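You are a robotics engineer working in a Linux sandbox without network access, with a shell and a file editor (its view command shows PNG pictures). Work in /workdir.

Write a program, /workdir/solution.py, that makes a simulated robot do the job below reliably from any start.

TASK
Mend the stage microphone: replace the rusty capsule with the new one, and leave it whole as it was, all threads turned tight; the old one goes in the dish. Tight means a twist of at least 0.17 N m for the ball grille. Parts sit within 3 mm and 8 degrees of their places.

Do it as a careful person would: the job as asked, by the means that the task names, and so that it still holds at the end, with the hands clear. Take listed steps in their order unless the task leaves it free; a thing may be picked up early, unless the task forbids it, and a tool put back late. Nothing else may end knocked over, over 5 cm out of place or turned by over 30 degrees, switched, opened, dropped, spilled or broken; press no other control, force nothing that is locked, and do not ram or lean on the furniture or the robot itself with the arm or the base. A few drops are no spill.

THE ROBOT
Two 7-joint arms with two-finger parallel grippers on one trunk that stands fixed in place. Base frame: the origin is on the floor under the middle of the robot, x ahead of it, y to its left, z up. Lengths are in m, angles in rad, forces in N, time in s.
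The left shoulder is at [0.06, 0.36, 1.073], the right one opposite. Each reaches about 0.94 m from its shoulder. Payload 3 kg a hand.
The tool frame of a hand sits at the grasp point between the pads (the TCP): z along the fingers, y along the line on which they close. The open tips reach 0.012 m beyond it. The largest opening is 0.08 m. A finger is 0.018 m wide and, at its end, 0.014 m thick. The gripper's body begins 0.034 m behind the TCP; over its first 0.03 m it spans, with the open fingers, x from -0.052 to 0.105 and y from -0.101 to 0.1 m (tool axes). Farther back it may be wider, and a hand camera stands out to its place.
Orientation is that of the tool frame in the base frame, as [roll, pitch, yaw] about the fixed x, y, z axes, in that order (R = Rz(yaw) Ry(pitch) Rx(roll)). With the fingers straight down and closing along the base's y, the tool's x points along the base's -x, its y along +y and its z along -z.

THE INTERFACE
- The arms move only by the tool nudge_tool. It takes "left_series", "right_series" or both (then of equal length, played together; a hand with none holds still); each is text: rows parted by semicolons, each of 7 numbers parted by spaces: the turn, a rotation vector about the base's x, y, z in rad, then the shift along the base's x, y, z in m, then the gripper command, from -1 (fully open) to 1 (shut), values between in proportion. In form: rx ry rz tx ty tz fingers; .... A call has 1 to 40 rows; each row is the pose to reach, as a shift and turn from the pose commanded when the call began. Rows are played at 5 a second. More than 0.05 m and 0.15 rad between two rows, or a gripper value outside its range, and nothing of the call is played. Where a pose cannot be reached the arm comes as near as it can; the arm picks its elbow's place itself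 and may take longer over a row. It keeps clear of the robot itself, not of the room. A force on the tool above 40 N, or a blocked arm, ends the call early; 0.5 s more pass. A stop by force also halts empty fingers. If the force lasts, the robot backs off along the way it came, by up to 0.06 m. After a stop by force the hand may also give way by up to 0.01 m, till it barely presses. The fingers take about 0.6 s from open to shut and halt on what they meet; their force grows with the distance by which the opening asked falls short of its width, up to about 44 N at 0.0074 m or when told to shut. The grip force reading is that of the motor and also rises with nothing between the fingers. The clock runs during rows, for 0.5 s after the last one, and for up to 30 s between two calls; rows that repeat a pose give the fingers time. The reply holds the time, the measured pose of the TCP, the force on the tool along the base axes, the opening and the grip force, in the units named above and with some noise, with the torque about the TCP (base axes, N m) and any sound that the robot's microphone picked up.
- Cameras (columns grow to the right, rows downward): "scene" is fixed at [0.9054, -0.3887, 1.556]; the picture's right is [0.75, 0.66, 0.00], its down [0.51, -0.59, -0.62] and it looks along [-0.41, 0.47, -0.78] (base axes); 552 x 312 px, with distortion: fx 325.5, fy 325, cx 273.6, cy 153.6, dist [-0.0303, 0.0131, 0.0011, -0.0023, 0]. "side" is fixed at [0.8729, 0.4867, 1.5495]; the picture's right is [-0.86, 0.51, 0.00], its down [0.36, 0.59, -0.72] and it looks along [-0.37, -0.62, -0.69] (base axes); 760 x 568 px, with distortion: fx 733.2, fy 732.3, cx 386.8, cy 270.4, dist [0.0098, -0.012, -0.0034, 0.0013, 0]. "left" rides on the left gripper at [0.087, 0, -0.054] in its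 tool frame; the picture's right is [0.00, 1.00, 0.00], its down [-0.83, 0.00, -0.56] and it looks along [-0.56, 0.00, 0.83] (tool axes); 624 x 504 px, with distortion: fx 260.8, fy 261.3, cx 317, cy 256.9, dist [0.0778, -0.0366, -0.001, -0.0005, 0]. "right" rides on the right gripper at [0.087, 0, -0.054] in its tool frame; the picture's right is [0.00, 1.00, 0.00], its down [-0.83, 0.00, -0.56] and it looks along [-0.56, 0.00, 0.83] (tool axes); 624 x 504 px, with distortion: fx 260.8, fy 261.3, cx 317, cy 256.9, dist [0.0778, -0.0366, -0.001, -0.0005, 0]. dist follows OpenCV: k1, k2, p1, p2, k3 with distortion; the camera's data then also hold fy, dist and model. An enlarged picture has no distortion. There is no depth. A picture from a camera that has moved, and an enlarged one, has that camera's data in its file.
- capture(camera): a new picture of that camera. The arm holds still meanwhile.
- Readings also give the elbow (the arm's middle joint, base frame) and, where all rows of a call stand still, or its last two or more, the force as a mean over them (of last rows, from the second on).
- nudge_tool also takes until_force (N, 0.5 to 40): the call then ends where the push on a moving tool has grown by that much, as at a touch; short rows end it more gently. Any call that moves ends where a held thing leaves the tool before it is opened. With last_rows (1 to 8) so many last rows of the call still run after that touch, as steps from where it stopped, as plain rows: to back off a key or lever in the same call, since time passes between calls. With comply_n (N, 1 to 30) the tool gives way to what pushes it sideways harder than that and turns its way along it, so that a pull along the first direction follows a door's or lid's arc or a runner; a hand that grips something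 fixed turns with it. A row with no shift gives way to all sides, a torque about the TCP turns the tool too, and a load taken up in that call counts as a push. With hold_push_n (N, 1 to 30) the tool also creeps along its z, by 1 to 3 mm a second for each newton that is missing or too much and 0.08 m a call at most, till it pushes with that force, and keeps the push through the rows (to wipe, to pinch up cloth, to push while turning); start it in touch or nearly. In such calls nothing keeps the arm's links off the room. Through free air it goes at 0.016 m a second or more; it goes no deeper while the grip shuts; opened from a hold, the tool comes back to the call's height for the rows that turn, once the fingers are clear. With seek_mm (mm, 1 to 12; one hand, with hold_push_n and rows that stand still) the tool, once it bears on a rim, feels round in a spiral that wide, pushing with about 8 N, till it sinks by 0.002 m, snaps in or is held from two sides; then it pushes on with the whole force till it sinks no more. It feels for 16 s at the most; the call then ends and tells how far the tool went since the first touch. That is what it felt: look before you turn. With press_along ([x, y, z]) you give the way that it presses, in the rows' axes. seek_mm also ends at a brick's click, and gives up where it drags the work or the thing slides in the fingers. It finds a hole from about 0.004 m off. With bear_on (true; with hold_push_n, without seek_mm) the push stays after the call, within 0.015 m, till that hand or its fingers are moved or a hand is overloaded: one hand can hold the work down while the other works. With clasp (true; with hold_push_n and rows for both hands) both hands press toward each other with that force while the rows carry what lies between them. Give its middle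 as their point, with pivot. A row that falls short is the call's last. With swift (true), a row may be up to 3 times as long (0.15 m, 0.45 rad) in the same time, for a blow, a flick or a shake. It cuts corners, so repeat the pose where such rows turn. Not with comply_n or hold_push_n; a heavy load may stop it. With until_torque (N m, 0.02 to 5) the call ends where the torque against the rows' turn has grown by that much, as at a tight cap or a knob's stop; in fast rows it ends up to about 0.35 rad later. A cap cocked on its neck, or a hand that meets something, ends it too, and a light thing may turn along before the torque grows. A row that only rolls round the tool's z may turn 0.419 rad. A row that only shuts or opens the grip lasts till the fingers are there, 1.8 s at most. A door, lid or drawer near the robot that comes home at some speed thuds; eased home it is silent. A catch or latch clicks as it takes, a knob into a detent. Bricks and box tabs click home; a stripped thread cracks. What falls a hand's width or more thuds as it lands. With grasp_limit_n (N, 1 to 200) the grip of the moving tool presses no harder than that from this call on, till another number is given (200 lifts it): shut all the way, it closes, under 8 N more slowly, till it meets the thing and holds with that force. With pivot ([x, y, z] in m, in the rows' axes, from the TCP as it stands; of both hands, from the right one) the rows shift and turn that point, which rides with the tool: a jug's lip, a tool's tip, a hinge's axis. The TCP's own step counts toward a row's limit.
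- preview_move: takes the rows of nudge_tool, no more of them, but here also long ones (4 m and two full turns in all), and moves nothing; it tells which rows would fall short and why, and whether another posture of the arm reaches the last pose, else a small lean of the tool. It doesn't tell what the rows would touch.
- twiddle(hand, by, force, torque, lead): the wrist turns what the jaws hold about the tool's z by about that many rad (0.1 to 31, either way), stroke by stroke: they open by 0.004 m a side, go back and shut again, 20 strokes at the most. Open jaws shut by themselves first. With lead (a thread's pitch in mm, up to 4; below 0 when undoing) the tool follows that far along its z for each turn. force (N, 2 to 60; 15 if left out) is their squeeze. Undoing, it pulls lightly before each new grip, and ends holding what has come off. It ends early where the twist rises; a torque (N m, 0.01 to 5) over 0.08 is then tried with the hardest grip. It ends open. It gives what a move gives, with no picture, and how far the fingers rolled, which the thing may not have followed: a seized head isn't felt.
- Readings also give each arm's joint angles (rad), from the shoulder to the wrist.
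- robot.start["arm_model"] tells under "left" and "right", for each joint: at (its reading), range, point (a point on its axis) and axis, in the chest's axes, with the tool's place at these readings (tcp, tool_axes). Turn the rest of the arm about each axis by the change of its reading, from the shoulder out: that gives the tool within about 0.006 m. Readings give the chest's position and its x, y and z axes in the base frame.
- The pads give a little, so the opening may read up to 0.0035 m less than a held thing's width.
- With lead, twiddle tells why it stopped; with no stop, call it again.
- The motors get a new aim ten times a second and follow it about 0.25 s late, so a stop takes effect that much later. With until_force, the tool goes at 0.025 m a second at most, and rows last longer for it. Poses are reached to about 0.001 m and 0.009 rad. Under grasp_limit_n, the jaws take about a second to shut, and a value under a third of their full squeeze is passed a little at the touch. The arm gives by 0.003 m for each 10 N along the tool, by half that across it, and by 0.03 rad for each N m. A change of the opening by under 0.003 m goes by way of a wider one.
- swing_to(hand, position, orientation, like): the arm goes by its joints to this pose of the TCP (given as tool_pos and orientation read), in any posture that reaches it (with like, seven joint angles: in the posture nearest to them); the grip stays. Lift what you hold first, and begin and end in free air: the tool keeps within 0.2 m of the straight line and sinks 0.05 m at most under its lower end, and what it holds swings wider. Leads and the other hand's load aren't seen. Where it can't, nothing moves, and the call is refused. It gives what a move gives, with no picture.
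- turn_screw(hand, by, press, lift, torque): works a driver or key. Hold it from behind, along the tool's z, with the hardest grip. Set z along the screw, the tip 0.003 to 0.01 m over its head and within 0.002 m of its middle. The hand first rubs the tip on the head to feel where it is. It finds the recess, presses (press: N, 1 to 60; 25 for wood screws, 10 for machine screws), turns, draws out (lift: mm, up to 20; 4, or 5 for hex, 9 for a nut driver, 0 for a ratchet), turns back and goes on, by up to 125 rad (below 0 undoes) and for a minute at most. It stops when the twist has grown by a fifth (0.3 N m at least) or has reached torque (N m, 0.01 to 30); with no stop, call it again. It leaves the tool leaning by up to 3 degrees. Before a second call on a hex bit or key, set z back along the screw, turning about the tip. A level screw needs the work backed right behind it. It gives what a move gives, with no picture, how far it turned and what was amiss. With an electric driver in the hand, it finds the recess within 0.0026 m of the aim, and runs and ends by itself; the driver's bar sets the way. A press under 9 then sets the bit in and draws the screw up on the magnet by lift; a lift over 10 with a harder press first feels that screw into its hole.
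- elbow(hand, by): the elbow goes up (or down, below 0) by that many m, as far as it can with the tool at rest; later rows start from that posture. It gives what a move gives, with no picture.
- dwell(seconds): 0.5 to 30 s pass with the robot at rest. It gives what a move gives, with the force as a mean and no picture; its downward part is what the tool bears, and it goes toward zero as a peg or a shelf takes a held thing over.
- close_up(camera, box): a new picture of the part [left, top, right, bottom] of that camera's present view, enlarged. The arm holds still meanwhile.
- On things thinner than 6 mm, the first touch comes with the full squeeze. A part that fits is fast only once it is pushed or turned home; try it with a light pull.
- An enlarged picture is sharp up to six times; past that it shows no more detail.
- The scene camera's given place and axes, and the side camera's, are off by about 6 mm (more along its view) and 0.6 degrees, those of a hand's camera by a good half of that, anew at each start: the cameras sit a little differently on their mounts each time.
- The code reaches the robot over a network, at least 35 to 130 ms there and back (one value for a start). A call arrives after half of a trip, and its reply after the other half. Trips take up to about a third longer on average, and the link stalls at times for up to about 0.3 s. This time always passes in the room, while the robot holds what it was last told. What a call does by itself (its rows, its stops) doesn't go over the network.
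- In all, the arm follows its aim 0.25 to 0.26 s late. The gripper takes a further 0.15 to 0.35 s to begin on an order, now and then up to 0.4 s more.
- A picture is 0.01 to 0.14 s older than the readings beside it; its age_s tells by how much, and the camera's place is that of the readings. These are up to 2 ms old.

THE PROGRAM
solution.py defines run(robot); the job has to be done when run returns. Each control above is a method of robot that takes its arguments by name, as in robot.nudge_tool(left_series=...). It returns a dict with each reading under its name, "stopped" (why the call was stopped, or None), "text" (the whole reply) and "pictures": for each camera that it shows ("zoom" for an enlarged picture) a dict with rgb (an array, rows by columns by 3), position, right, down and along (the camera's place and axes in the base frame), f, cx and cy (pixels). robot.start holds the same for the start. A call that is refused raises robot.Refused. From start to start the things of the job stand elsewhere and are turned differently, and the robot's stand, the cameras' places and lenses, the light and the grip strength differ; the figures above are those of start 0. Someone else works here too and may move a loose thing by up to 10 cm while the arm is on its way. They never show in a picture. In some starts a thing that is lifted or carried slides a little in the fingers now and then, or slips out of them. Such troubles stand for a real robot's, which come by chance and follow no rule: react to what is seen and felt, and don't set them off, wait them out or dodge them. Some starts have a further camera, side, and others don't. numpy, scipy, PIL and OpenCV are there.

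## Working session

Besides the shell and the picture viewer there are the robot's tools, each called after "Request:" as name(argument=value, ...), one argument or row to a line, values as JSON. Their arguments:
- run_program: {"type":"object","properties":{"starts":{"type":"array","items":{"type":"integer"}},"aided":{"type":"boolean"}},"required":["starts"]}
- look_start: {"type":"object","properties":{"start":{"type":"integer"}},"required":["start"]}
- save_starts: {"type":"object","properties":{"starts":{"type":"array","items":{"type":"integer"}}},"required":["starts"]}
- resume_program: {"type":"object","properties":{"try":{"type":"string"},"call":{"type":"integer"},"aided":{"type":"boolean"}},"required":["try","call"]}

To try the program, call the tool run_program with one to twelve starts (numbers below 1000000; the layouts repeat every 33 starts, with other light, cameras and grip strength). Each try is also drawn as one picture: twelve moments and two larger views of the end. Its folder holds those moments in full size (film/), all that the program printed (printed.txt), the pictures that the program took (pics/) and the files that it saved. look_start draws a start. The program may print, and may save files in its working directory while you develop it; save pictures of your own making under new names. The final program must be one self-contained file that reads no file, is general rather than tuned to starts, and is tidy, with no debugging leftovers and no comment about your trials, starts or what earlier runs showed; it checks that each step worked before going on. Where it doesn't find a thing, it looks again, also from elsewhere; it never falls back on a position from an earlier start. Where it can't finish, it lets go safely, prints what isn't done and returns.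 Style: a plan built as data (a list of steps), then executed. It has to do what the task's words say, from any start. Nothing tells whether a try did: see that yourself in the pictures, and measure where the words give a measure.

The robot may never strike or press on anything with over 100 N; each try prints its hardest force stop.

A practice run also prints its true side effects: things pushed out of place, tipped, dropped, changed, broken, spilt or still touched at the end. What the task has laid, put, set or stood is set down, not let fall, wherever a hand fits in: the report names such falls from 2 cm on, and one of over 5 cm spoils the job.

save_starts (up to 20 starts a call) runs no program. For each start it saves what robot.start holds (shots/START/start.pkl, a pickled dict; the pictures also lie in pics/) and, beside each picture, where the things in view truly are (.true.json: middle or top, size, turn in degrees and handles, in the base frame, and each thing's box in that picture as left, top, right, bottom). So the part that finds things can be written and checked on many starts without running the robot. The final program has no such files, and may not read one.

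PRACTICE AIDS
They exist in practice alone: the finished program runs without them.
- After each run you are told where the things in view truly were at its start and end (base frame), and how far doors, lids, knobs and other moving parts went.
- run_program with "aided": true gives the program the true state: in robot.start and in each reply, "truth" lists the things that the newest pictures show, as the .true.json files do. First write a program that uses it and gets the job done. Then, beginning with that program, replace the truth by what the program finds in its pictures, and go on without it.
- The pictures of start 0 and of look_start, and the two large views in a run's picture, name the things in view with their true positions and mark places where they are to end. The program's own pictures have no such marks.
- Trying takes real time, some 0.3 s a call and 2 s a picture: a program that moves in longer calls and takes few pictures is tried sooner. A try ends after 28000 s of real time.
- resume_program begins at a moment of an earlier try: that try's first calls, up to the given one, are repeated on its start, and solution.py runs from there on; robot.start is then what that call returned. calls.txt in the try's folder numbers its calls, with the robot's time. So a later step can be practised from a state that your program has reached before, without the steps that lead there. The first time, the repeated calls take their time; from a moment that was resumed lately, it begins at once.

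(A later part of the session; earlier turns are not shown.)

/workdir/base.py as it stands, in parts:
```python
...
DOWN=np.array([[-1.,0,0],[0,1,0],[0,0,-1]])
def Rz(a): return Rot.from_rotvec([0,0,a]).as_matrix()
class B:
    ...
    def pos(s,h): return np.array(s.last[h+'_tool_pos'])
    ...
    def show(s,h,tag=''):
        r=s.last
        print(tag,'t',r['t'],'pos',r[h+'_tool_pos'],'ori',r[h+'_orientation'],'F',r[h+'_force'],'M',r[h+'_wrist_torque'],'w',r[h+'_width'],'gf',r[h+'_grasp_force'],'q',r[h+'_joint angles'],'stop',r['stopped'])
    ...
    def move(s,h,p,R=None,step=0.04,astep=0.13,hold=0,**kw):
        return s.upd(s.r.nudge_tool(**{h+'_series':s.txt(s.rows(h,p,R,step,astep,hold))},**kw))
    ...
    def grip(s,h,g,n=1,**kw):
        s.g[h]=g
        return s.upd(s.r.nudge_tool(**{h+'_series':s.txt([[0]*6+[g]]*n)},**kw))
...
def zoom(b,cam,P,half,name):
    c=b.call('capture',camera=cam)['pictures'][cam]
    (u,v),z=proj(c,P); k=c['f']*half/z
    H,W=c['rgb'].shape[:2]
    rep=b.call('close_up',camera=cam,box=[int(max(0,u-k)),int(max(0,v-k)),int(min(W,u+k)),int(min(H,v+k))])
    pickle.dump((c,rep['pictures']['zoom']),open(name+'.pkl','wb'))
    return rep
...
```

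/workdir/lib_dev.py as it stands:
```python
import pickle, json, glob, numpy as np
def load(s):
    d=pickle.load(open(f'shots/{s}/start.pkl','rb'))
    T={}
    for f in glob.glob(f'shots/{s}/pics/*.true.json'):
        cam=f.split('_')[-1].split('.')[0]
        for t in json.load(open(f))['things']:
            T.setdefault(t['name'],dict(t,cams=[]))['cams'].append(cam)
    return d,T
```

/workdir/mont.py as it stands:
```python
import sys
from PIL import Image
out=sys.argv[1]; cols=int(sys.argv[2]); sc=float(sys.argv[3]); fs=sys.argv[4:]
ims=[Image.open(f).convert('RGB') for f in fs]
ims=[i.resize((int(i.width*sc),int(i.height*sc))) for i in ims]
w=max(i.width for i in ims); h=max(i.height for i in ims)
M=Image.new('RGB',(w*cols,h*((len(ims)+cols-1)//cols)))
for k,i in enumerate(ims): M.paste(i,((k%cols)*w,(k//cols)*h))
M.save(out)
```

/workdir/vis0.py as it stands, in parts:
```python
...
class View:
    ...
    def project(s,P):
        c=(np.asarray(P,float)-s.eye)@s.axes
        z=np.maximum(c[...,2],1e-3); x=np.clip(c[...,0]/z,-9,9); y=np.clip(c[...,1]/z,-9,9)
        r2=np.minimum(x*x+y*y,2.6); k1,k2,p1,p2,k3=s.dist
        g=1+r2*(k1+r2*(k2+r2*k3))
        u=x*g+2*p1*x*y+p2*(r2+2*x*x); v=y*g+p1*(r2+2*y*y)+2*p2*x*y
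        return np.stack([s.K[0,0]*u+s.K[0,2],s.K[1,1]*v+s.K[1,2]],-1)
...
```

Request:
run_program(
  starts=[3],
  aided=true,
)

```text
start 3: the program ran to its end; ended at 73 s after 43 calls; force stops 0; side effects: sm grille is still touched; picture: runs/010_start3/film.png
truly, at the start (base frame, m): stage microphone handle middle [0.773, 0.223, 0.82], turned -57.0 degrees; new capsule middle [0.73, 0.085, 0.766], turned 48.0 degrees; ball grille middle [0.773, 0.223, 0.907], turned -57.0 degrees; scrap top [0.79, -0.045, 0.754], turned -90.0 degrees
truly, at the end (base frame, m): stage microphone handle middle [0.773, 0.223, 0.82], turned -97.0 degrees; new capsule middle [0.73, 0.085, 0.766], turned 48.0 degrees; ball grille middle [0.773, 0.223, 0.907], turned -97.0 degrees; scrap top [0.79, -0.045, 0.754], turned -90.0 degrees; battery middle [0.95, 0.2, 0.757], turned -104.0 degrees; battery middle [0.96, 0.233, 0.757], turned -82.0 degrees; charger switch middle [0.957, 0.336, 0.78], turned to -12.0 degrees (shut -12.0, open 12.0); marker middle [0.908, 0.398, 0.757], turned -86.0 degrees; tin lid middle [0.95, 0.06, 0.778], turned -90.0 degrees; battery charger middle [0.993, 0.31, 0.765], turned -90.0 degrees; pick tin middle [0.95, 0.06, 0.765], turned -90.0 degrees; battery middle [1.001, 0.151, 0.757], turned -66.0 degrees; dish middle [0.79, -0.045, 0.761], turned -90.0 degrees; battery middle [1.054, 0.192, 0.757], turned -28.0 degrees; guitar pick middle [0.919, -0.019, 0.751], turned -90.0 degrees; drive middle [0.968, 0.49, 0.808], turned -90.0 degrees
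truly, parts that move: charger switch turns from -12 (shut) to 12 (open) degrees: -12 at the start, -12 to -12 on the way, -12 at the end
1, -0.8, 3.6] [0.01, -0.01, 0.43] 0.0499 33.1 [0.773, 0.223] -64.0 -65.0  []
roll 49.6 [ 0.8  0.7 -2.9] yaw 169.1 [-1.2, 1.5, 4.0] [0.03, 0.05, 0.38] 0.0499 33.3 [0.773, 0.224] -67.0 -67.0  []
roll 51.3 [ 0.5  0.  -3. ] yaw 166.2 [-1.2, -0.6, 4.0] [0.02, 0.01, 0.46] 0.0504 34.2 [0.773, 0.223] -69.0 -69.0  []
roll 53.1 [ 0.9  0.3 -3.1] yaw 163.6 [-1.3, 0.4, 4.4] [0.02, -0.05, 0.53] 0.0504 34.1 [0.774, 0.223] -71.0 -71.0  []
roll 54.9 [ 0.9  0.1 -3.1] yaw 160.6 [-0.7, 1.3, 5.6] [0.09, -0.04, 0.46] 0.0505 34.5 [0.774, 0.223] -74.0 -74.0  []
roll 56.6 [ 0.3 -0.5 -3. ] yaw 157.9 [1.6, -0.7, 4.5] [-0.02, 0.01, 0.43] 0.0504 34.7 [0.773, 0.222] -76.0 -76.0  []
roll 58.4 [ 0.4 -0.2 -3. ] yaw 154.9 [0.4, 0.0, 3.2] [-0.02, -0.01, 0.46] 0.0504 34.0 [0.773, 0.223] -79.0 -79.0  []
roll 60.1 [-0.5 -1.4 -3.2] yaw 151.6 [-0.6, -2.1, 3.0] [0.04, 0.01, 0.28] 0.0507 33.9 [0.772, 0.222] -82.0 -82.0  []
roll 61.9 [-0.3  0.2 -3. ] yaw 148.7 [-4.1, 0.5, 5.4] [0.09, -0.05, 0.28] 0.0507 34.5 [0.773, 0.223] -85.0 -85.0  []
roll 63.6 [-0.2  0.4 -3.1] yaw 146.1 [-0.3, -0.4, 3.3] [0.0, -0.02, 0.56] 0.0507 33.2 [0.773, 0.223] -87.0 -87.0  []
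roll 65.4 [ 0.5  0.7 -3.2] yaw 143.4 [-3.2, 0.4, 5.3] [-0.02, 0.02, 0.36] 0.0505 33.8 [0.773, 0.224] -90.0 -90.0  []
roll 67.2 [ 0.6  0.4 -3.2] yaw 140.6 [1.6, -0.3, 3.9] [0.1, -0.17, 0.48] 0.0505 34.3 [0.774, 0.224] -92.0 -92.0  []
roll 68.9 [ 0.3 -0.1 -3.3] yaw 137.6 [3.2, 1.7, 2.4] [0.02, 0.04, 0.37] 0.0505 34.2 [0.773, 0.223] -95.0 -95.0  []
roll 70.7 [ 0.1 -0.5 -3.3] yaw 135.1 [-1.2, -0.6, 4.5] [0.0, -0.01, 0.48] 0.0505 33.9 [0.773, 0.223] -97.0 -97.0  []
dwell 73.2 [ 0.1 -0.5 -3.3] yaw 135.1 [-0.7, 0.5, 2.9] [-0.04, 0.0, 0.6] 0.0505 33.8 [0.773, 0.223] -97.0 -97.0  []
t: 73.2
left_tool_pos: [0.7736, 0.2223, 0.9052]
left_orientation: [3.135, -0.003, 2.358]
left_force: [-0.7, 0.5, 2.9]
left_mean force: [-0.33, 0.01, 3.75]
left_wrist_torque: [-0.04, 0.0, 0.6]
left_width: 0.0505
left_grasp_force: 33.8
left_joint angles: [0.002, 0.747, 0.251, 1.417, -0.211, 1.002, -0.482]
left_elbow: [0.3333, 0.3385, 1.251]
right_tool_pos: [0.594, -0.1303, 1.1728]
right_orientation: [3.141, 0.0, 3.141]
right_force: [-1.0, 0.8, 0.4]
right_mean force: [0.05, -0.11, 0.09]
right_wrist_torque: [0.02, 0.0, 0.02]
right_width: 0.0802
right_grasp_force: 0.0
right_joint angles: [0.332, 0.058, 0.077, 1.735, -0.005, 1.349, 0.41]
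right_elbow: [0.1524, -0.321, 1.3835]
chest position: [0.0001, 0.0001, 1.0728]
chest axes: [[1.0, 0.0, 0.0001], [0.0, 1.0, 0.0], [-0.0001, 0.0, 1.0]]
```

```bash
cd /workdir; grep -v "^right\|^chest" runs/010*/printed.txt | head -42
```

```text
grip 11.9 [-0.1  0.2  0. ] yaw -179.9 [-0.3, -0.5, 0.1] [0.02, 0.01, 0.02] 0.0502 34.3 [0.773, 0.223] -57.0 -57.0  []
press 14.4 [ 0.   0.2 -0.1] yaw -179.7 [-3.3, 1.8, 7.0] [0.06, 0.01, 0.09] 0.0502 33.7 [0.773, 0.223] -57.0 -57.0  []
t: 14.4
left_tool_pos: [0.7735, 0.223, 0.9084]
left_orientation: [3.14, 0.002, -3.136]
left_force: [-3.3, 1.8, 7.0]
left_mean force: [-3.27, 2.24, 6.62]
left_wrist_torque: [0.06, 0.01, 0.09]
left_width: 0.0502
left_grasp_force: 33.7
left_joint angles: [0.096, 0.73, 0.124, 1.421, -0.101, 0.997, 0.248]
left_elbow: [0.3293, 0.3228, 1.2539]
left joints allow a turn about the tool's z of: [4.189, -2.094]
roll 16.2 [ 0.3  0.3 -0.8] yaw -177.6 [1.8, 2.0, 6.3] [0.02, 0.0, -0.16] 0.0498 32.3 [0.773, 0.223] -57.0 -57.0  []
roll 18.0 [ 0.4  0.4 -1. ] yaw -175.1 [0.4, 2.1, 5.4] [0.0, 0.01, -0.24] 0.0498 32.0 [0.773, 0.223] -57.0 -55.0  []
roll 19.7 [ 0.4  0.4 -1.1] yaw -172.3 [-0.6, 1.6, 6.0] [0.02, -0.02, -0.27] 0.0498 31.7 [0.773, 0.223] -57.0 -52.0  []
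roll 21.5 [ 0.4  0.5 -1.2] yaw -169.2 [0.7, 2.4, 6.9] [0.01, 0.04, -0.26] 0.0498 31.8 [0.773, 0.223] -57.0 -49.0  []
roll 23.2 [ 0.4  0.5 -1.2] yaw -166.1 [-2.8, 2.3, 6.3] [0.02, 0.01, -0.26] 0.0498 32.0 [0.773, 0.223] -57.0 -46.0  []
roll 25.0 [ 0.4  0.6 -1.3] yaw -163.6 [-1.4, 1.7, 4.5] [0.01, 0.06, -0.23] 0.0497 31.7 [0.773, 0.223] -57.0 -44.0  []
roll 26.7 [ 0.3  0.6 -1.3] yaw -160.5 [0.8, 1.9, 5.0] [-0.02, 0.07, -0.17] 0.0497 32.1 [0.773, 0.223] -57.0 -41.0  []
roll 28.5 [ 0.3  0.6 -1.3] yaw -157.5 [0.5, 0.7, 5.2] [0.02, 0.07, -0.15] 0.0497 32.3 [0.773, 0.223] -57.0 -38.0  []
roll 30.2 [ 0.3  0.5 -1.3] yaw -159.6 [0.7, 0.8, 5.2] [0.0, 0.07, 0.16] 0.0497 31.9 [0.773, 0.223] -57.0 -40.0  []
roll 32.0 [ 0.3  0.5 -1.4] yaw -162.6 [0.6, 1.4, 6.6] [-0.03, 0.03, 0.21] 0.0497 31.8 [0.773, 0.223] -57.0 -43.0  []
roll 33.8 [ 0.4  0.4 -1.5] yaw -165.4 [-3.0, 1.0, 6.3] [-0.03, 0.03, 0.26] 0.0497 31.2 [0.773, 0.223] -57.0 -46.0  []
roll 35.5 [ 0.4  0.4 -1.5] yaw -168.0 [-3.0, 1.4, 7.0] [0.02, 0.0, 0.26] 0.0497 32.2 [0.773, 0.223] -57.0 -48.0  []
roll 37.3 [ 0.4  0.3 -1.6] yaw -170.9 [-0.1, 0.9, 6.8] [0.07, 0.03, 0.27] 0.0497 32.3 [0.773, 0.223] -57.0 -51.0  []
roll 39.0 [ 0.4  0.3 -1.6] yaw -173.5 [1.0, 1.2, 5.0] [0.03, 0.03, 0.26] 0.0497 32.3 [0.773, 0.223] -57.0 -53.0  []
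roll 40.8 [ 0.4  0.2 -1.7] yaw -176.6 [1.3, 1.0, 4.1] [-0.01, 0.04, 0.3] 0.0497 31.7 [0.773, 0.223] -57.0 -56.0  []
roll 42.5 [ 0.6  0.  -2. ] yaw -179.4 [-2.3, 1.1, 5.3] [0.04, -0.03, 0.28] 0.0495 32.0 [0.773, 0.223] -58.0 -58.0  []
roll 44.3 [ 0.4 -0.3 -2.2] yaw 178.1 [-0.7, -0.5, 4.9] [-0.03, -0.03, 0.47] 0.0496 32.0 [0.773, 0.223] -60.0 -60.0  []
roll 46.1 [ 0.4 -0.3 -2.5] yaw 175.2 [1.2, -0.6, 4.0] [0.0, 0.0, 0.53] 0.0501 32.8 [0.773, 0.223] -62.0 -62.0  []
roll 47.8 [ 0.4  0.2 -2.8] yaw 172.0 [-1.1, -0.8, 3.6] [0.01, -0.01, 0.43] 0.0499 33.1 [0.773, 0.223] -64.0 -65.0  []
roll 49.6 [ 0.8  0.7 -2.9] yaw 169.1 [-1.2, 1.5, 4.0] [0.03, 0.05, 0.38] 0.0499 33.3 [0.773, 0.224] -67.0 -67.0  []
roll 51.3 [ 0.5  0.  -3. ] yaw 166.2 [-1.2, -0.6, 4.0] [0.02, 0.01, 0.46] 0.0504 34.2 [0.773, 0.223] -69.0 -69.0  []
roll 53.1 [ 0.9  0.3 -3.1] yaw 163.6 [-1.3, 0.4, 4.4] [0.02, -0.05, 0.53] 0.0504 34.1 [0.774, 0.223] -71.0 -71.0  []
roll 54.9 [ 0.9  0.1 -3.1] yaw 160.6 [-0.7, 1.3, 5.6] [0.09, -0.04, 0.46] 0.0505 34.5 [0.774, 0.223] -74.0 -74.0  []
roll 56.6 [ 0.3 -0.5 -3. ] yaw 157.9 [1.6, -0.7, 4.5] [-0.02, 0.01, 0.43] 0.0504 34.7 [0.773, 0.222] -76.0 -76.0  []
roll 58.4 [ 0.4 -0.2 -3. ] yaw 154.9 [0.4, 0.0, 3.2] [-0.02, -0.01, 0.46] 0.0504 34.0 [0.773, 0.223] -79.0 -79.0  []
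roll 60.1 [-0.5 -1.4 -3.2] yaw 151.6 [-0.6, -2.1, 3.0] [0.04, 0.01, 0.28] 0.0507 33.9 [0.772, 0.222] -82.0 -82.0  []
roll 61.9 [-0.3  0.2 -3. ] yaw 148.7 [-4.1, 0.5, 5.4] [0.09, -0.05, 0.28] 0.0507 34.5 [0.773, 0.223] -85.0 -85.0  []
roll 63.6 [-0.2  0.4 -3.1] yaw 146.1 [-0.3, -0.4, 3.3] [0.0, -0.02, 0.56] 0.0507 33.2 [0.773, 0.223] -87.0 -87.0  []
roll 65.4 [ 0.5  0.7 -3.2] yaw 143.4 [-3.2, 0.4, 5.3] [-0.02, 0.02, 0.36] 0.0505 33.8 [0.773, 0.224] -90.0 -90.0  []
```

Request:
save_starts(
  starts=[33,34,35,36,37,38,39,40,41,42,43,44,45,46,47,48,49,50,51,52],
)

```text
shots/33: start.pkl, pics/000_scene.true.json, pics/000_right.true.json, pics/000_left.true.json, pics/000_side.true.json
shots/34: start.pkl, pics/000_scene.true.json, pics/000_right.true.json, pics/000_left.true.json, pics/000_side.true.json
shots/35: start.pkl, pics/000_scene.true.json, pics/000_right.true.json, pics/000_left.true.json, pics/000_side.true.json
shots/36: start.pkl, pics/000_scene.true.json, pics/000_right.true.json, pics/000_left.true.json, pics/000_side.true.json
shots/37: start.pkl, pics/000_scene.true.json, pics/000_right.true.json, pics/000_left.true.json, pics/000_side.true.json
shots/38: start.pkl, pics/000_scene.true.json, pics/000_right.true.json, pics/000_left.true.json, pics/000_side.true.json
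shots/39: start.pkl, pics/000_scene.true.json, pics/000_right.true.json, pics/000_left.true.json, pics/000_side.true.json
shots/40: start.pkl, pics/000_scene.true.json, pics/000_right.true.json, pics/000_left.true.json, pics/000_side.true.json
shots/41: start.pkl, pics/000_scene.true.json, pics/000_right.true.json, pics/000_left.true.json, pics/000_side.true.json
shots/42: start.pkl, pics/000_scene.true.json, pics/000_right.true.json, pics/000_left.true.json, pics/000_side.true.json
shots/43: start.pkl, pics/000_scene.true.json, pics/000_right.true.json, pics/000_left.true.json, pics/000_side.true.json
shots/44: start.pkl, pics/000_scene.true.json, pics/000_right.true.json, pics/000_left.true.json, pics/000_side.true.json
shots/45: start.pkl, pics/000_scene.true.json, pics/000_right.true.json, pics/000_left.true.json, pics/000_side.true.json
shots/46: start.pkl, pics/000_scene.true.json, pics/000_right.true.json, pics/000_left.true.json, pics/000_side.true.json
shots/47: start.pkl, pics/000_scene.true.json, pics/000_right.true.json, pics/000_left.true.json, pics/000_side.true.json
shots/48: start.pkl, pics/000_scene.true.json, pics/000_right.true.json, pics/000_left.true.json, pics/000_side.true.json
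shots/49: start.pkl, pics/000_scene.true.json, pics/000_right.true.json, pics/000_left.true.json, pics/000_side.true.json
shots/50: start.pkl, pics/000_scene.true.json, pics/000_right.true.json, pics/000_left.true.json, pics/000_side.true.json
shots/51: start.pkl, pics/000_scene.true.json, pics/000_right.true.json, pics/000_left.true.json, pics/000_side.true.json
shots/52: start.pkl, pics/000_scene.true.json, pics/000_right.true.json, pics/000_left.true.json, pics/000_side.true.json
```

```bash
cd /workdir && cat > t_col.py <<'E'
from vis0 import *
from lib_dev import *
np.set_printoptions(precision=2,suppress=True,linewidth=200)
S={k:[] for k in('desk','deskrgb','foot','cap','dish')}
ims=[]
for s in range(53):
    d,T=load(s)
    if 'side' not in d['pictures']: print(s,'no side')
    for cam in ('left','right'):
        v=View(d['pictures'][cam])
        def col(P):
            uv=v.project(np.array(P)).astype(np.float32).reshape(1,-1,2)
            return np.median(cv2.remap(v.rgb,uv[...,0],uv[...,1],cv2.INTER_LINEAR)[0],0)
        m=np.array(T['stage microphone handle']['centre']); a=np.linspace(0,6.28,40); ring=np.column_stack([np.cos(a),np.sin(a),0*a])
        desk=col(m*[1,1,0]+[0,0,.75]+ring*0.09); 
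        if desk.min()<3: continue
        f=lambda c:np.log((c+4)/(desk+4))
        g=lambda l:[l[0]-l[1],l[2]-l[1],l.mean()]
        S['deskrgb'].append(desk);S['desk'].append(g(np.log(desk+4)))
        S['foot'].append(g(f(col(m*[1,1,0]+[0,0,.76]+ring*0.04))))
        if cam=='right':
            S['cap'].append(g(f(col(np.array(T['new capsule']['centre'])+[0,0,0.008]+ring*0.004))))
            S['dish'].append(g(f(col(np.array(T['scrap']['top'])+ring*0.03))))
    if s<12:
        o=[]
        for cam in ('left','right'):
            v=View(d['pictures'][cam])
            X,Y=np.meshgrid(np.arange(1.15,0.4,-0.003),np.arange(0.75,-0.4,-0.003),indexing='ij')
            uv=v.project(np.stack([X,Y,0*X+0.75],-1)).astype(np.float32); o.append(cv2.remap(v.rgb,uv[...,0],uv[...,1],cv2.INTER_LINEAR))
        ims.append(np.hstack(o))
for k,a in S.items(): print(k,'\n',np.percentile(np.array(a),[0,5,25,50,75,95,100],axis=0).T)
cv2.imwrite('v/a.png',(255*(np.vstack([np.hstack(ims[i:i+2]) for i in range(0,8,2)])[...,::-1]/255.)**0.7).astype(np.uint8))
E
python3 t_col.py
```

```text
desk 
 [[-0.17  0.2   0.25  0.27  0.29  0.32  0.38]
 [-0.38 -0.29 -0.25 -0.23 -0.2  -0.15  0.03]
 [ 2.92  3.26  3.44  3.53  3.63  3.82  4.  ]]
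deskrgb 
 [[21.5  29.62 36.5  40.   45.   54.   67.5 ]
 [15.   22.   27.   30.   33.38 40.75 50.  ]
 [ 9.   16.12 20.5  23.   26.   34.   39.  ]]
foot 
 [[-0.14 -0.11 -0.1  -0.09 -0.07 -0.04 -0.03]
 [-0.03 -0.01  0.03  0.04  0.06  0.08  0.09]
 [ 0.52  0.57  0.7   0.8   0.85  0.91  0.93]]
cap 
 [[-0.77 -0.68 -0.58 -0.52 -0.5  -0.46 -0.44]
 [ 0.46  0.48  0.52  0.55  0.58  0.62  0.68]
 [ 0.23  0.35  0.56  0.65  0.83  0.92  0.99]]
dish 
 [[ 0.84  0.85  0.91  0.94  0.96  1.01  1.03]
 [-0.43 -0.36 -0.32 -0.29 -0.26 -0.19 -0.17]
 [ 0.14  0.23  0.36  0.44  0.53  0.67  0.77]]
```

View /workdir/v/a.png

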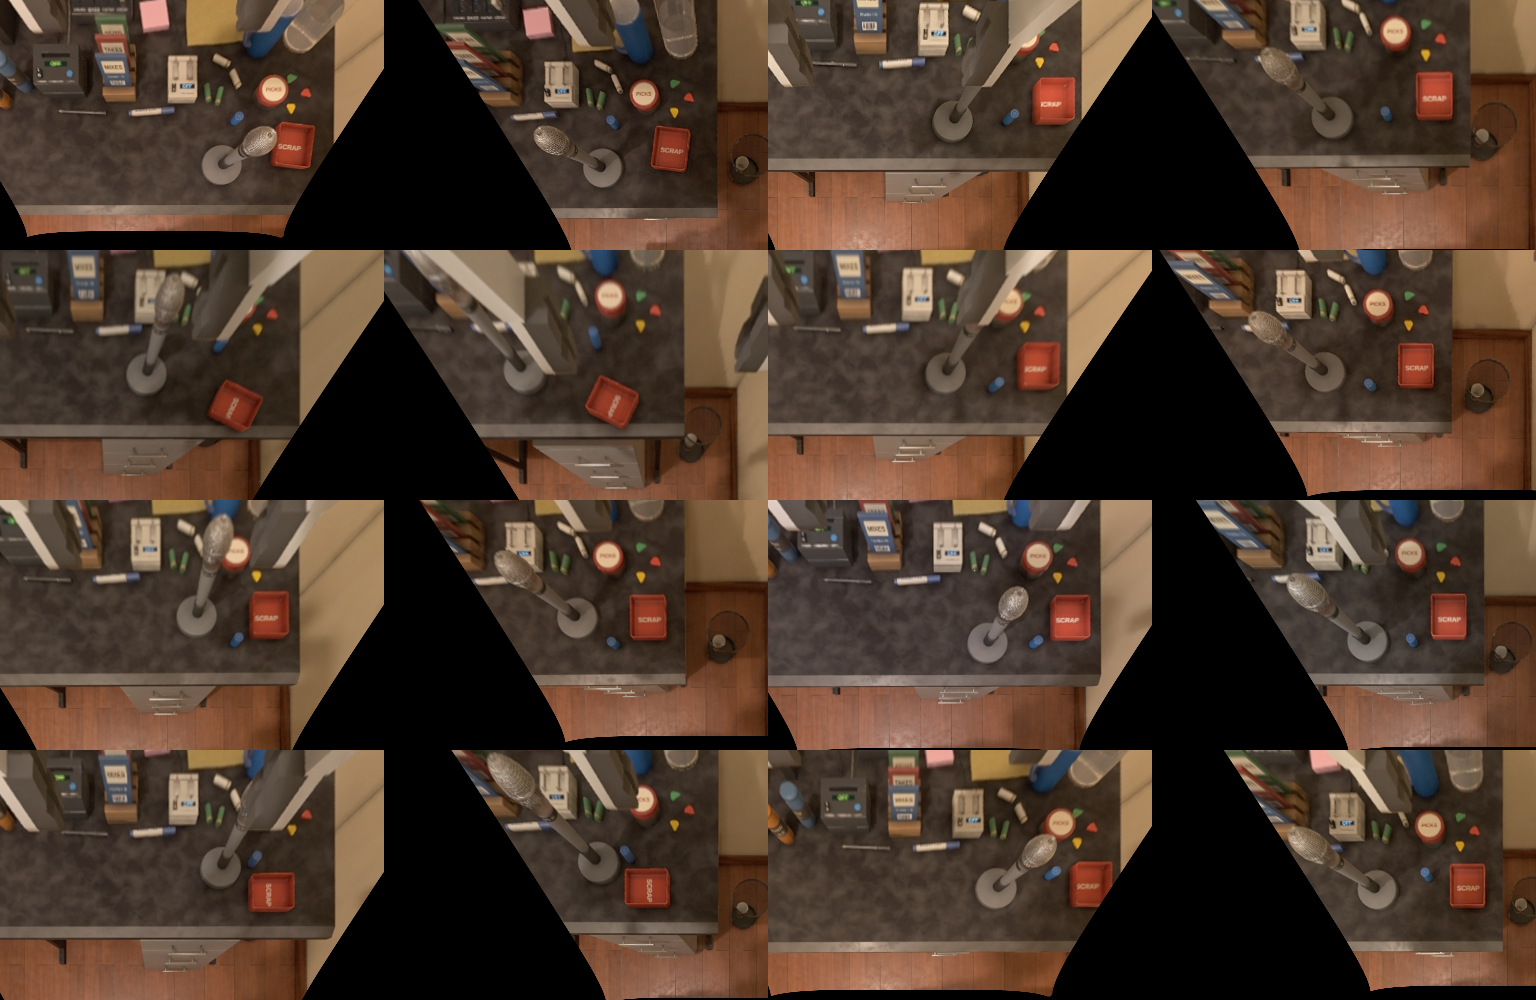

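```bash
cd /workdir && cat > e9.py <<'E'
def run(robot):
    b=B(robot); h='left'; b.g[h]=1
    q=np.array([0.72,0.25,0.97]); b.move(h,q,DOWN); b.move(h,[q[0],q[1],0.785],DOWN,hold=1)
    b.move(h,[q[0],q[1],0.765],DOWN,step=0.001,until_force=2); b.grip(h,-1); b.move(h,q+[0,0,0.02],DOWN)
    def Ro(yaw,lean): return Rz(yaw)@Rot.from_rotvec([0,-lean,0]).as_matrix()@DOWN
    for name,P,half in [('ring',[0.648,0.089,0.887],0.025),('liner',[0.66,0.25,0.765],0.03),('rusty',[0.719,0.25,0.766],0.03),('grille',[0.599,0.248,0.777],0.04)]:
        for i,(yaw,lean,up) in enumerate([(0,0,0.05),(1.2,0,0.06),(-1.6,0.5,0.07),(-2.8,0,0.12)]):
            if name!='ring' and i==0: b.move(h,[P[0],P[1]+0.0,0.97],DOWN)
            if name!='ring' and i==1: yaw=-0.8
            b.move(h,np.array(P)+[0,0,up],Ro(yaw,lean),hold=2)
            zoom(b,h,P,half,'%s%d'%(name,i))
        b.move(h,b.pos(h),Ro(-1.0,0))
    b.move(h,[0.53,0.25,0.99],DOWN); b.move(h,[0.53,0.25,0.80],Ro(0,0.55),hold=2); zoom(b,h,[0.599,0.248,0.777],0.04,'grille4')
    b.move(h,[0.55,0.25,1.1],DOWN)
    b.move('right',[0.55,-0.15,1.25],Rz(np.pi/2)@Rot.from_rotvec([0,-0.9,0]).as_matrix()@DOWN,hold=2)
    for i,yaw in enumerate([0,np.pi/2,-np.pi/2]):
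        b.move(h,[0.55,0.25,1.1],Ro(0,0)); b.move(h,[0.55,0.25,1.1],Ro(yaw,0),hold=2); b.show(h)
        zoom(b,'right',[0.55,0.25,1.2],0.16,'hand%d'%i)
E
cat base.py e9.py > solution.py
```

```text
(no output)
```

Request:
resume_program(
  try="006_start0",
  call=90,
  aided=true,
)

```text
start 0: the program ran to its end; ended at 337 s after 78 calls; force stops 0; side effects: none; picture: runs/012_start0/film.png
truly, at the start (base frame, m): stage microphone handle middle [0.649, 0.092, 0.82], turned -50.0 degrees; new capsule middle [0.778, 0.054, 0.766], turned -133.0 degrees; ball grille middle [0.649, 0.092, 0.907], turned -50.0 degrees; scrap top [0.702, -0.112, 0.754], turned -97.0 degrees; marker middle [0.808, 0.298, 0.757], turned -86.0 degrees; drive middle [0.868, 0.39, 0.808], turned -90.0 degrees; charger switch middle [0.857, 0.236, 0.78], turned to -12.0 degrees (shut -12.0, open 12.0); drive middle [0.91, 0.39, 0.808], turned -90.0 degrees
truly, at the end (base frame, m): stage microphone handle middle [0.648, 0.089, 0.82], turned -45.0 degrees; new capsule middle [0.778, 0.054, 0.766], turned -133.0 degrees; foam liner middle [0.66, 0.25, 0.764], turned -45.0 degrees; ball grille middle [0.599, 0.248, 0.777], turned -59.0 degrees; rusty capsule middle [0.718, 0.25, 0.766], turned -49.0 degrees; scrap top [0.702, -0.112, 0.754], turned -97.0 degrees; marker middle [0.808, 0.298, 0.757], turned -86.0 degrees; charger switch middle [0.857, 0.236, 0.78], turned to -12.0 degrees (shut -12.0, open 12.0)
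truly, parts that move: charger switch turns from -12 (shut) to 12 (open) degrees: -12 at the start, -12 to -12 on the way, -12 at the end; first spring contact slides from 0 (shut) to 4 (open) mm: -0 at the start, -0 to -0 on the way, -0 at the end; second spring contact slides from 0 (shut) to 4 (open) mm: -0 at the start, -0 to -0 on the way, -0 at the end; top drawer unit drawer slides from 0 (shut) to 405 (open) mm: 0 at the start, 0 to 0 on the way, 0 at the end
 t 325.7 pos [0.5496, 0.2506, 1.0998] ori [3.136, -0.001, -3.14] F [-0.1, 1.2, -0.2] M [0.02, 0.0, 0.01] w 0.0798 gf 0.1 q [-1.553, 0.524, 1.941, 2.145, -0.518, 1.251, 0.62] stop None
 t 330.1 pos [0.5503, 0.2511, 1.0998] ori [3.14, 0.0, -1.572] F [0.1, -0.1, 0.5] M [0.01, 0.01, -0.03] w 0.0798 gf 0.1 q [-1.85, 0.298, 2.147, 2.164, -0.272, 1.161, 1.997] stop None
 t 336.9 pos [0.5495, 0.2503, 1.1] ori [-3.14, 0.004, 1.575] F [0.3, -0.1, -0.6] M [-0.02, -0.02, 0.01] w 0.0798 gf 0.0 q [-1.356, 0.864, 1.899, 2.112, -0.808, 1.445, -0.74] stop None
```

```bash
cd /workdir; python3 mont.py v/a.png 5 0.6 runs/012*/pics/*zoom.png || ls runs
```

```text
(no output)
```

View /workdir/v/a.png

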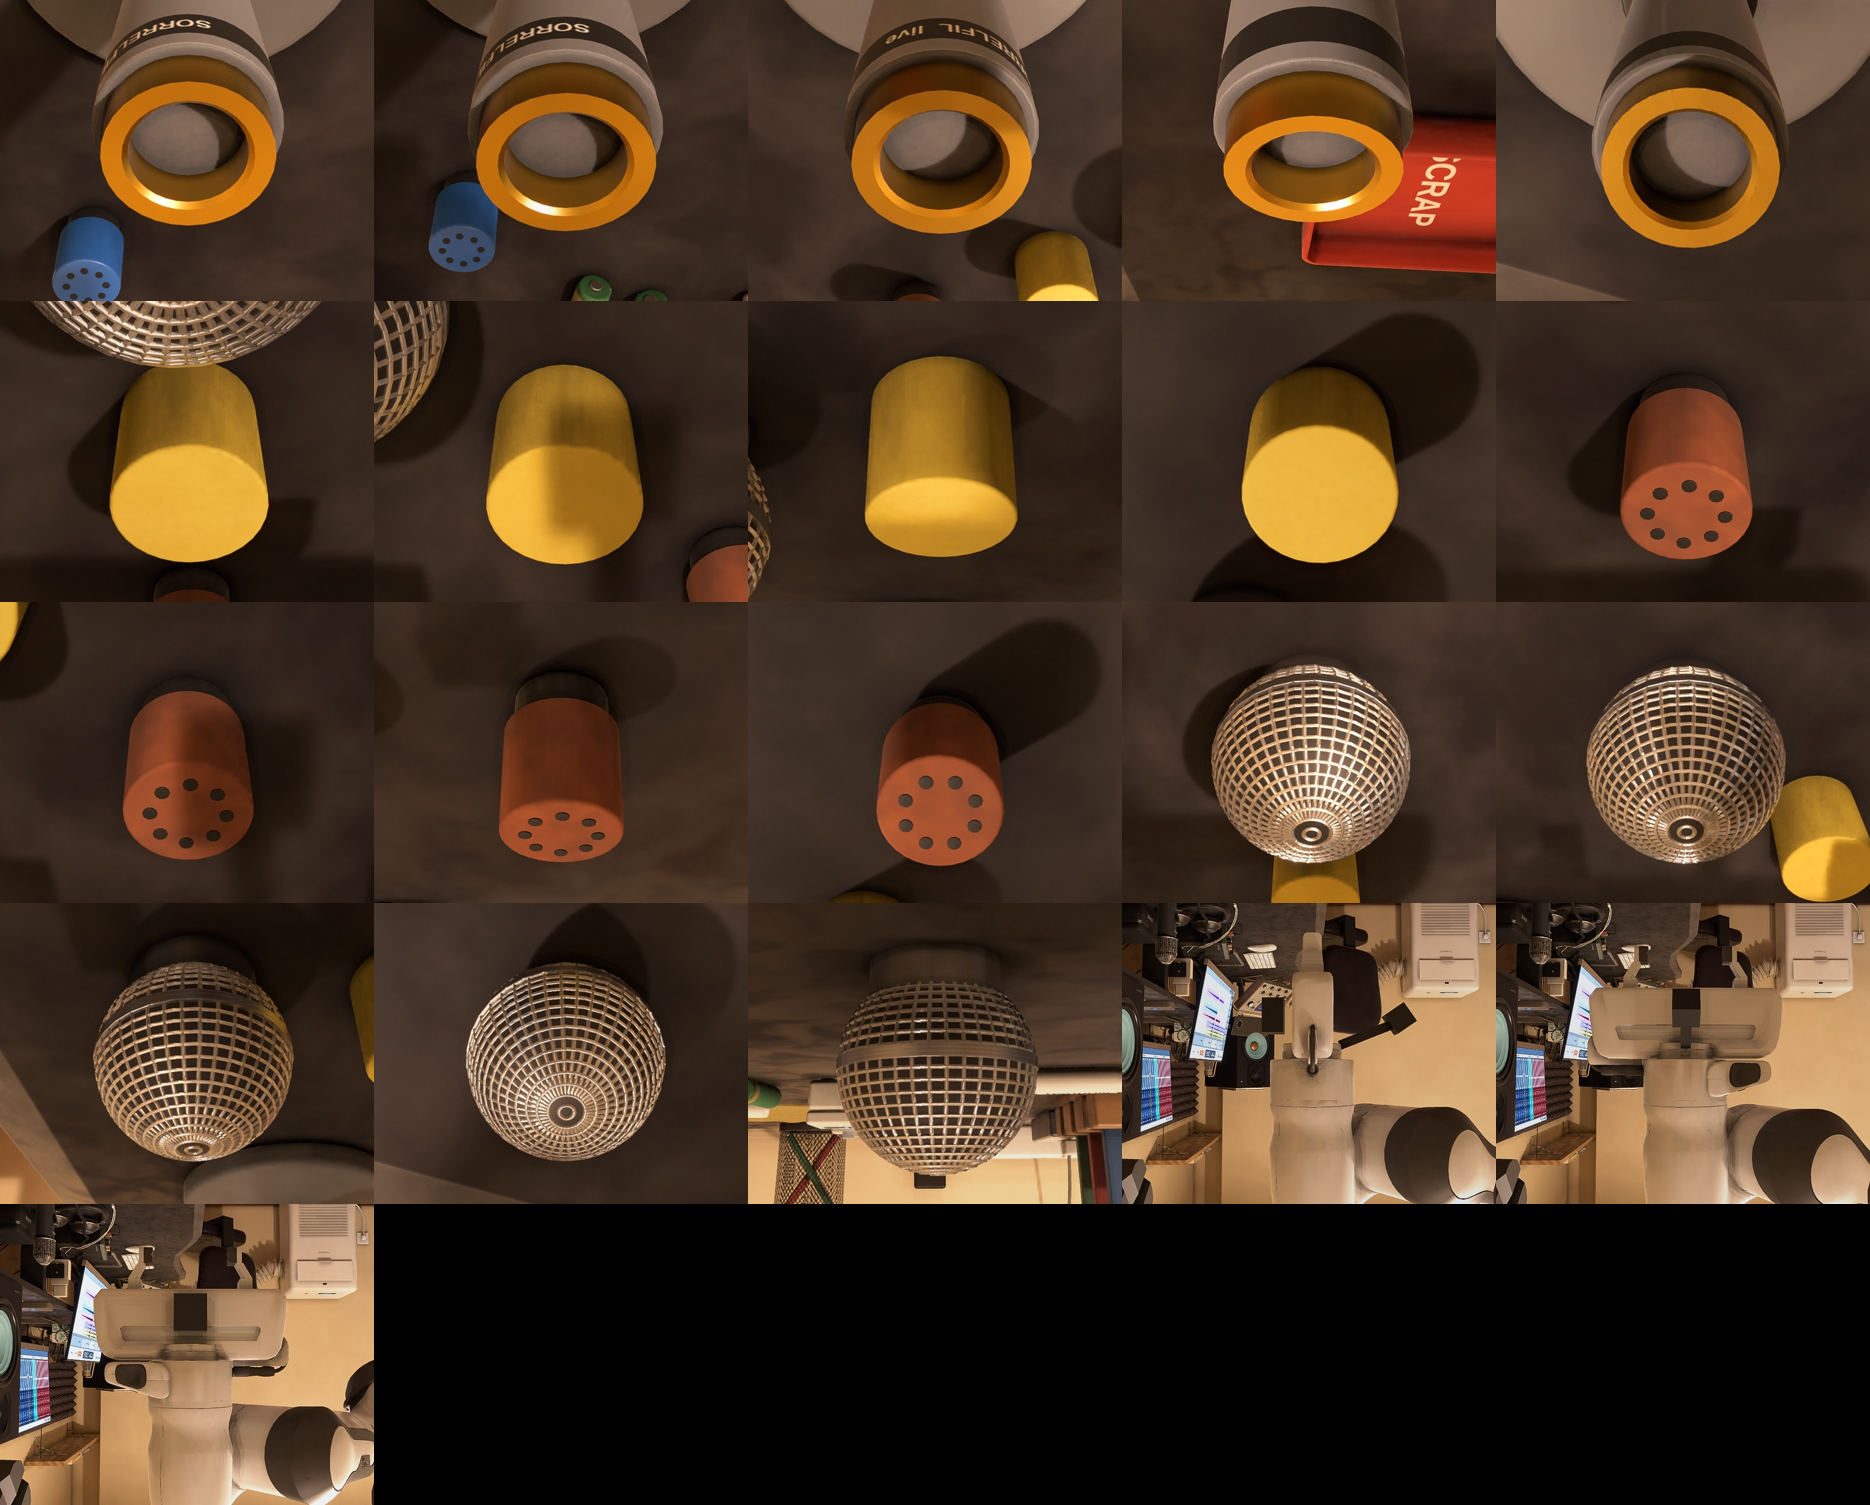

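```bash
cd /workdir && cat > t_hand.py <<'E'
from vis0 import *
ims=[]
for i,(sg) in enumerate([-1,1,-1]):
    v=View(pickle.load(open(f'runs/012_start0/hand{i}.pkl','rb'))[1])
    U,W=np.meshgrid(np.arange(-0.15,0.15,0.0005),np.arange(0.28,-0.03,-0.0005))
    uv=v.project(np.stack([0.5498+sg*U,0*U+0.2505,1.1+W],-1)).astype(np.float32)
    im=cv2.remap(v.rgb,uv[...,0],uv[...,1],cv2.INTER_LINEAR)
    im=(255*(im/255.)**0.7).astype(np.uint8)
    for k in range(-14,15,2):
        for j in range(-2,28,2): cv2.circle(im,(300+k*20,560-j*20),2 if k%10==0 and j%10==0 else 1,(0,255,0) if k and j else (255,0,0),-1)
    ims.append(im)
cv2.imwrite('v/a.png',np.hstack(ims)[...,::-1])
E
python3 t_hand.py
```

```text
(no output)
```

View /workdir/v/a.png

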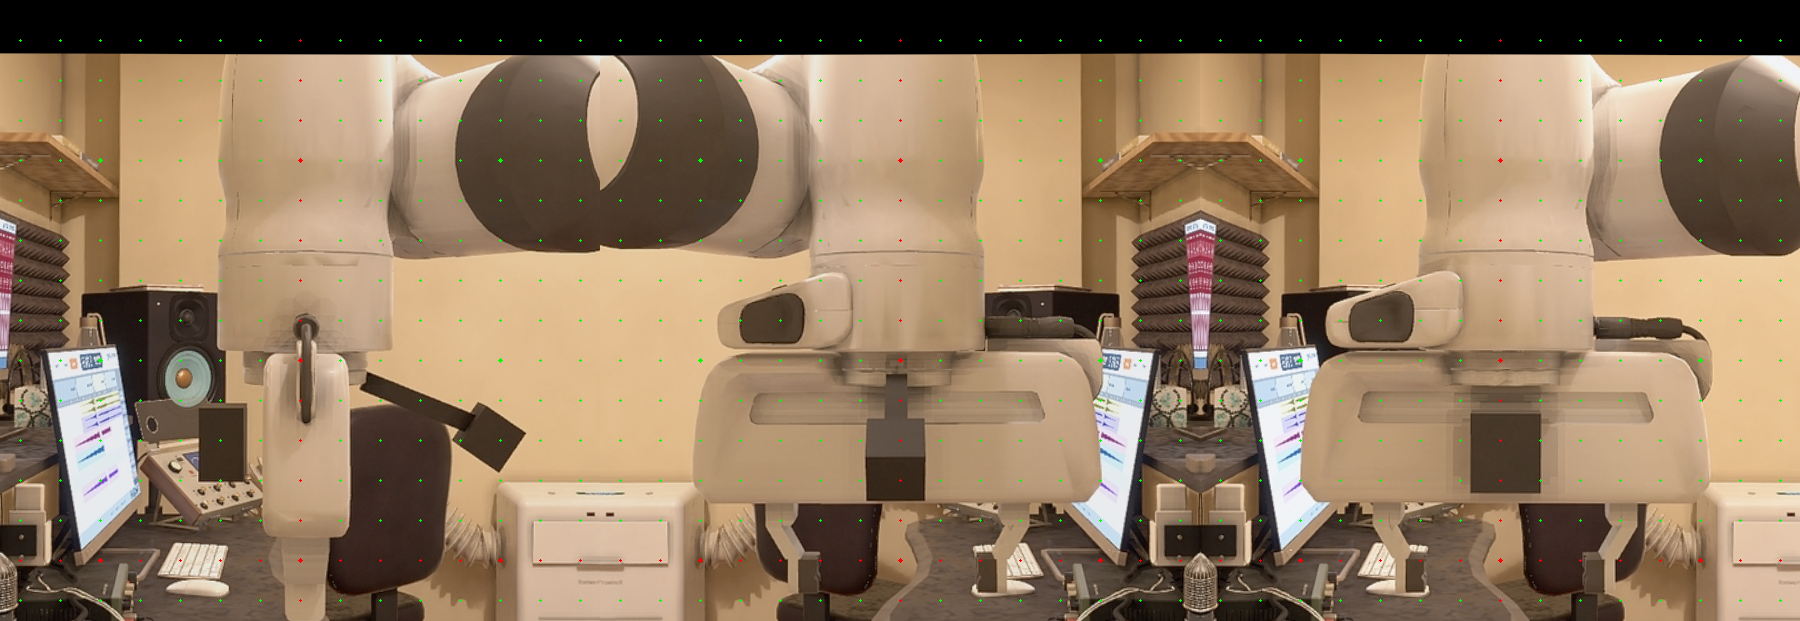

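```bash
cd /workdir && cat > t_aff.py <<'E'
from vis0 import *
from lib_dev import *
np.set_printoptions(precision=2,suppress=True,linewidth=200)
def chroma(rgb):
    l=np.log(cv2.GaussianBlur(rgb.astype(np.float32),(0,0),1)+6); return np.stack([l[...,0]-l[...,1],l[...,2]-l[...,1]],-1)
fs=['012_start0/ring0','012_start0/ring2','012_start0/liner1','012_start0/rusty2','005_start0/z1','006_start0/z1','006_start0/z3','006_start0/z0']
rows=[]
for f in fs:
    w,z=pickle.load(open(f'runs/{f}.pkl','rb'))
    c=chroma(z['rgb'])-[0.27,-0.23]
    g=lambda a:cv2.applyColorMap(np.clip(a*100+128,0,255).astype(np.uint8),cv2.COLORMAP_TURBO)
    rows.append(cv2.resize(np.hstack([z['rgb'][...,::-1],g(c[...,0]),g(c[...,1])]),(930,250)))
cv2.imwrite('v/a.png',np.hstack([np.vstack(rows[:4]),np.vstack(rows[4:])]))
def at(f,*pts):
    w,z=pickle.load(open(f'runs/{f}.pkl','rb')); c=chroma(z['rgb'])-[0.27,-0.23]
    for n,x,y in pts: print(f,n,z['rgb'][y,x],c[y,x])
at('012_start0/ring0',('top',190,270),('side',320,110),('desk',560,400),('blue',150,340),('bluetop',150,405))
at('012_start0/ring2',('dish',500,350),('dish',480,420))
at('012_start0/liner1',('top',250,350),('shade',350,300),('side',320,130),('desk',560,100),('rust',580,450))
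at('012_start0/rusty2',('top',310,385),('side',310,200),('side',390,250))
at('006_start0/z2',('side',310,280))
at('005_start0/z2',('side',310,280),('cloth',470,170),('mug',80,280),('wall',80,470))
at('006_start0/z3',('top',320,340),('side',310,200),('side',390,250),('pad',160,200),('tin',90,180))
E
python3 t_aff.py
```

```text
012_start0/ring0 top [193 110  12] [ 0.27 -1.61]
012_start0/ring0 side [86 52 11] [ 0.19 -1.02]
012_start0/ring0 desk [50 38 28] [-0.02 -0.01]
012_start0/ring0 blue [26 47 71] [-0.77  0.59]
012_start0/ring0 bluetop [ 63  80 108] [-0.5   0.51]
012_start0/ring2 dish [228 140 100] [ 0.19 -0.1 ]
012_start0/ring2 dish [138  34  18] [ 1.   -0.26]
012_start0/liner1 top [247 189  66] [-0.01 -0.77]
012_start0/liner1 shade [155 103  21] [ 0.12 -1.13]
012_start0/liner1 side [147 104  33] [ 0.06 -0.82]
012_start0/liner1 desk [56 40 32] [0.02 0.03]
012_start0/liner1 rust [126  64  39] [ 0.37 -0.22]
012_start0/rusty2 top [157  75  40] [ 0.42 -0.31]
012_start0/rusty2 side [88 41 20] [ 0.43 -0.36]
012_start0/rusty2 side [79 35 16] [ 0.47 -0.39]
006_start0/z2 side [69 29 10] [ 0.5  -0.55]
005_start0/z2 side [98 62  8] [ 0.15 -1.28]
005_start0/z2 cloth [46 31 21] [ 0.05 -0.08]
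005_start0/z2 mug [29 56 94] [-0.85  0.69]
005_start0/z2 wall [196 145  93] [ 0.02 -0.2 ]
006_start0/z3 top [107  57  37] [ 0.31 -0.17]
006_start0/z3 side [117  55  31] [ 0.44 -0.27]
006_start0/z3 side [150  70  39] [ 0.44 -0.3 ]
006_start0/z3 pad [65 49 37] [-0.02 -0.01]
006_start0/z3 tin [125  43  28] [ 0.72 -0.14]
```

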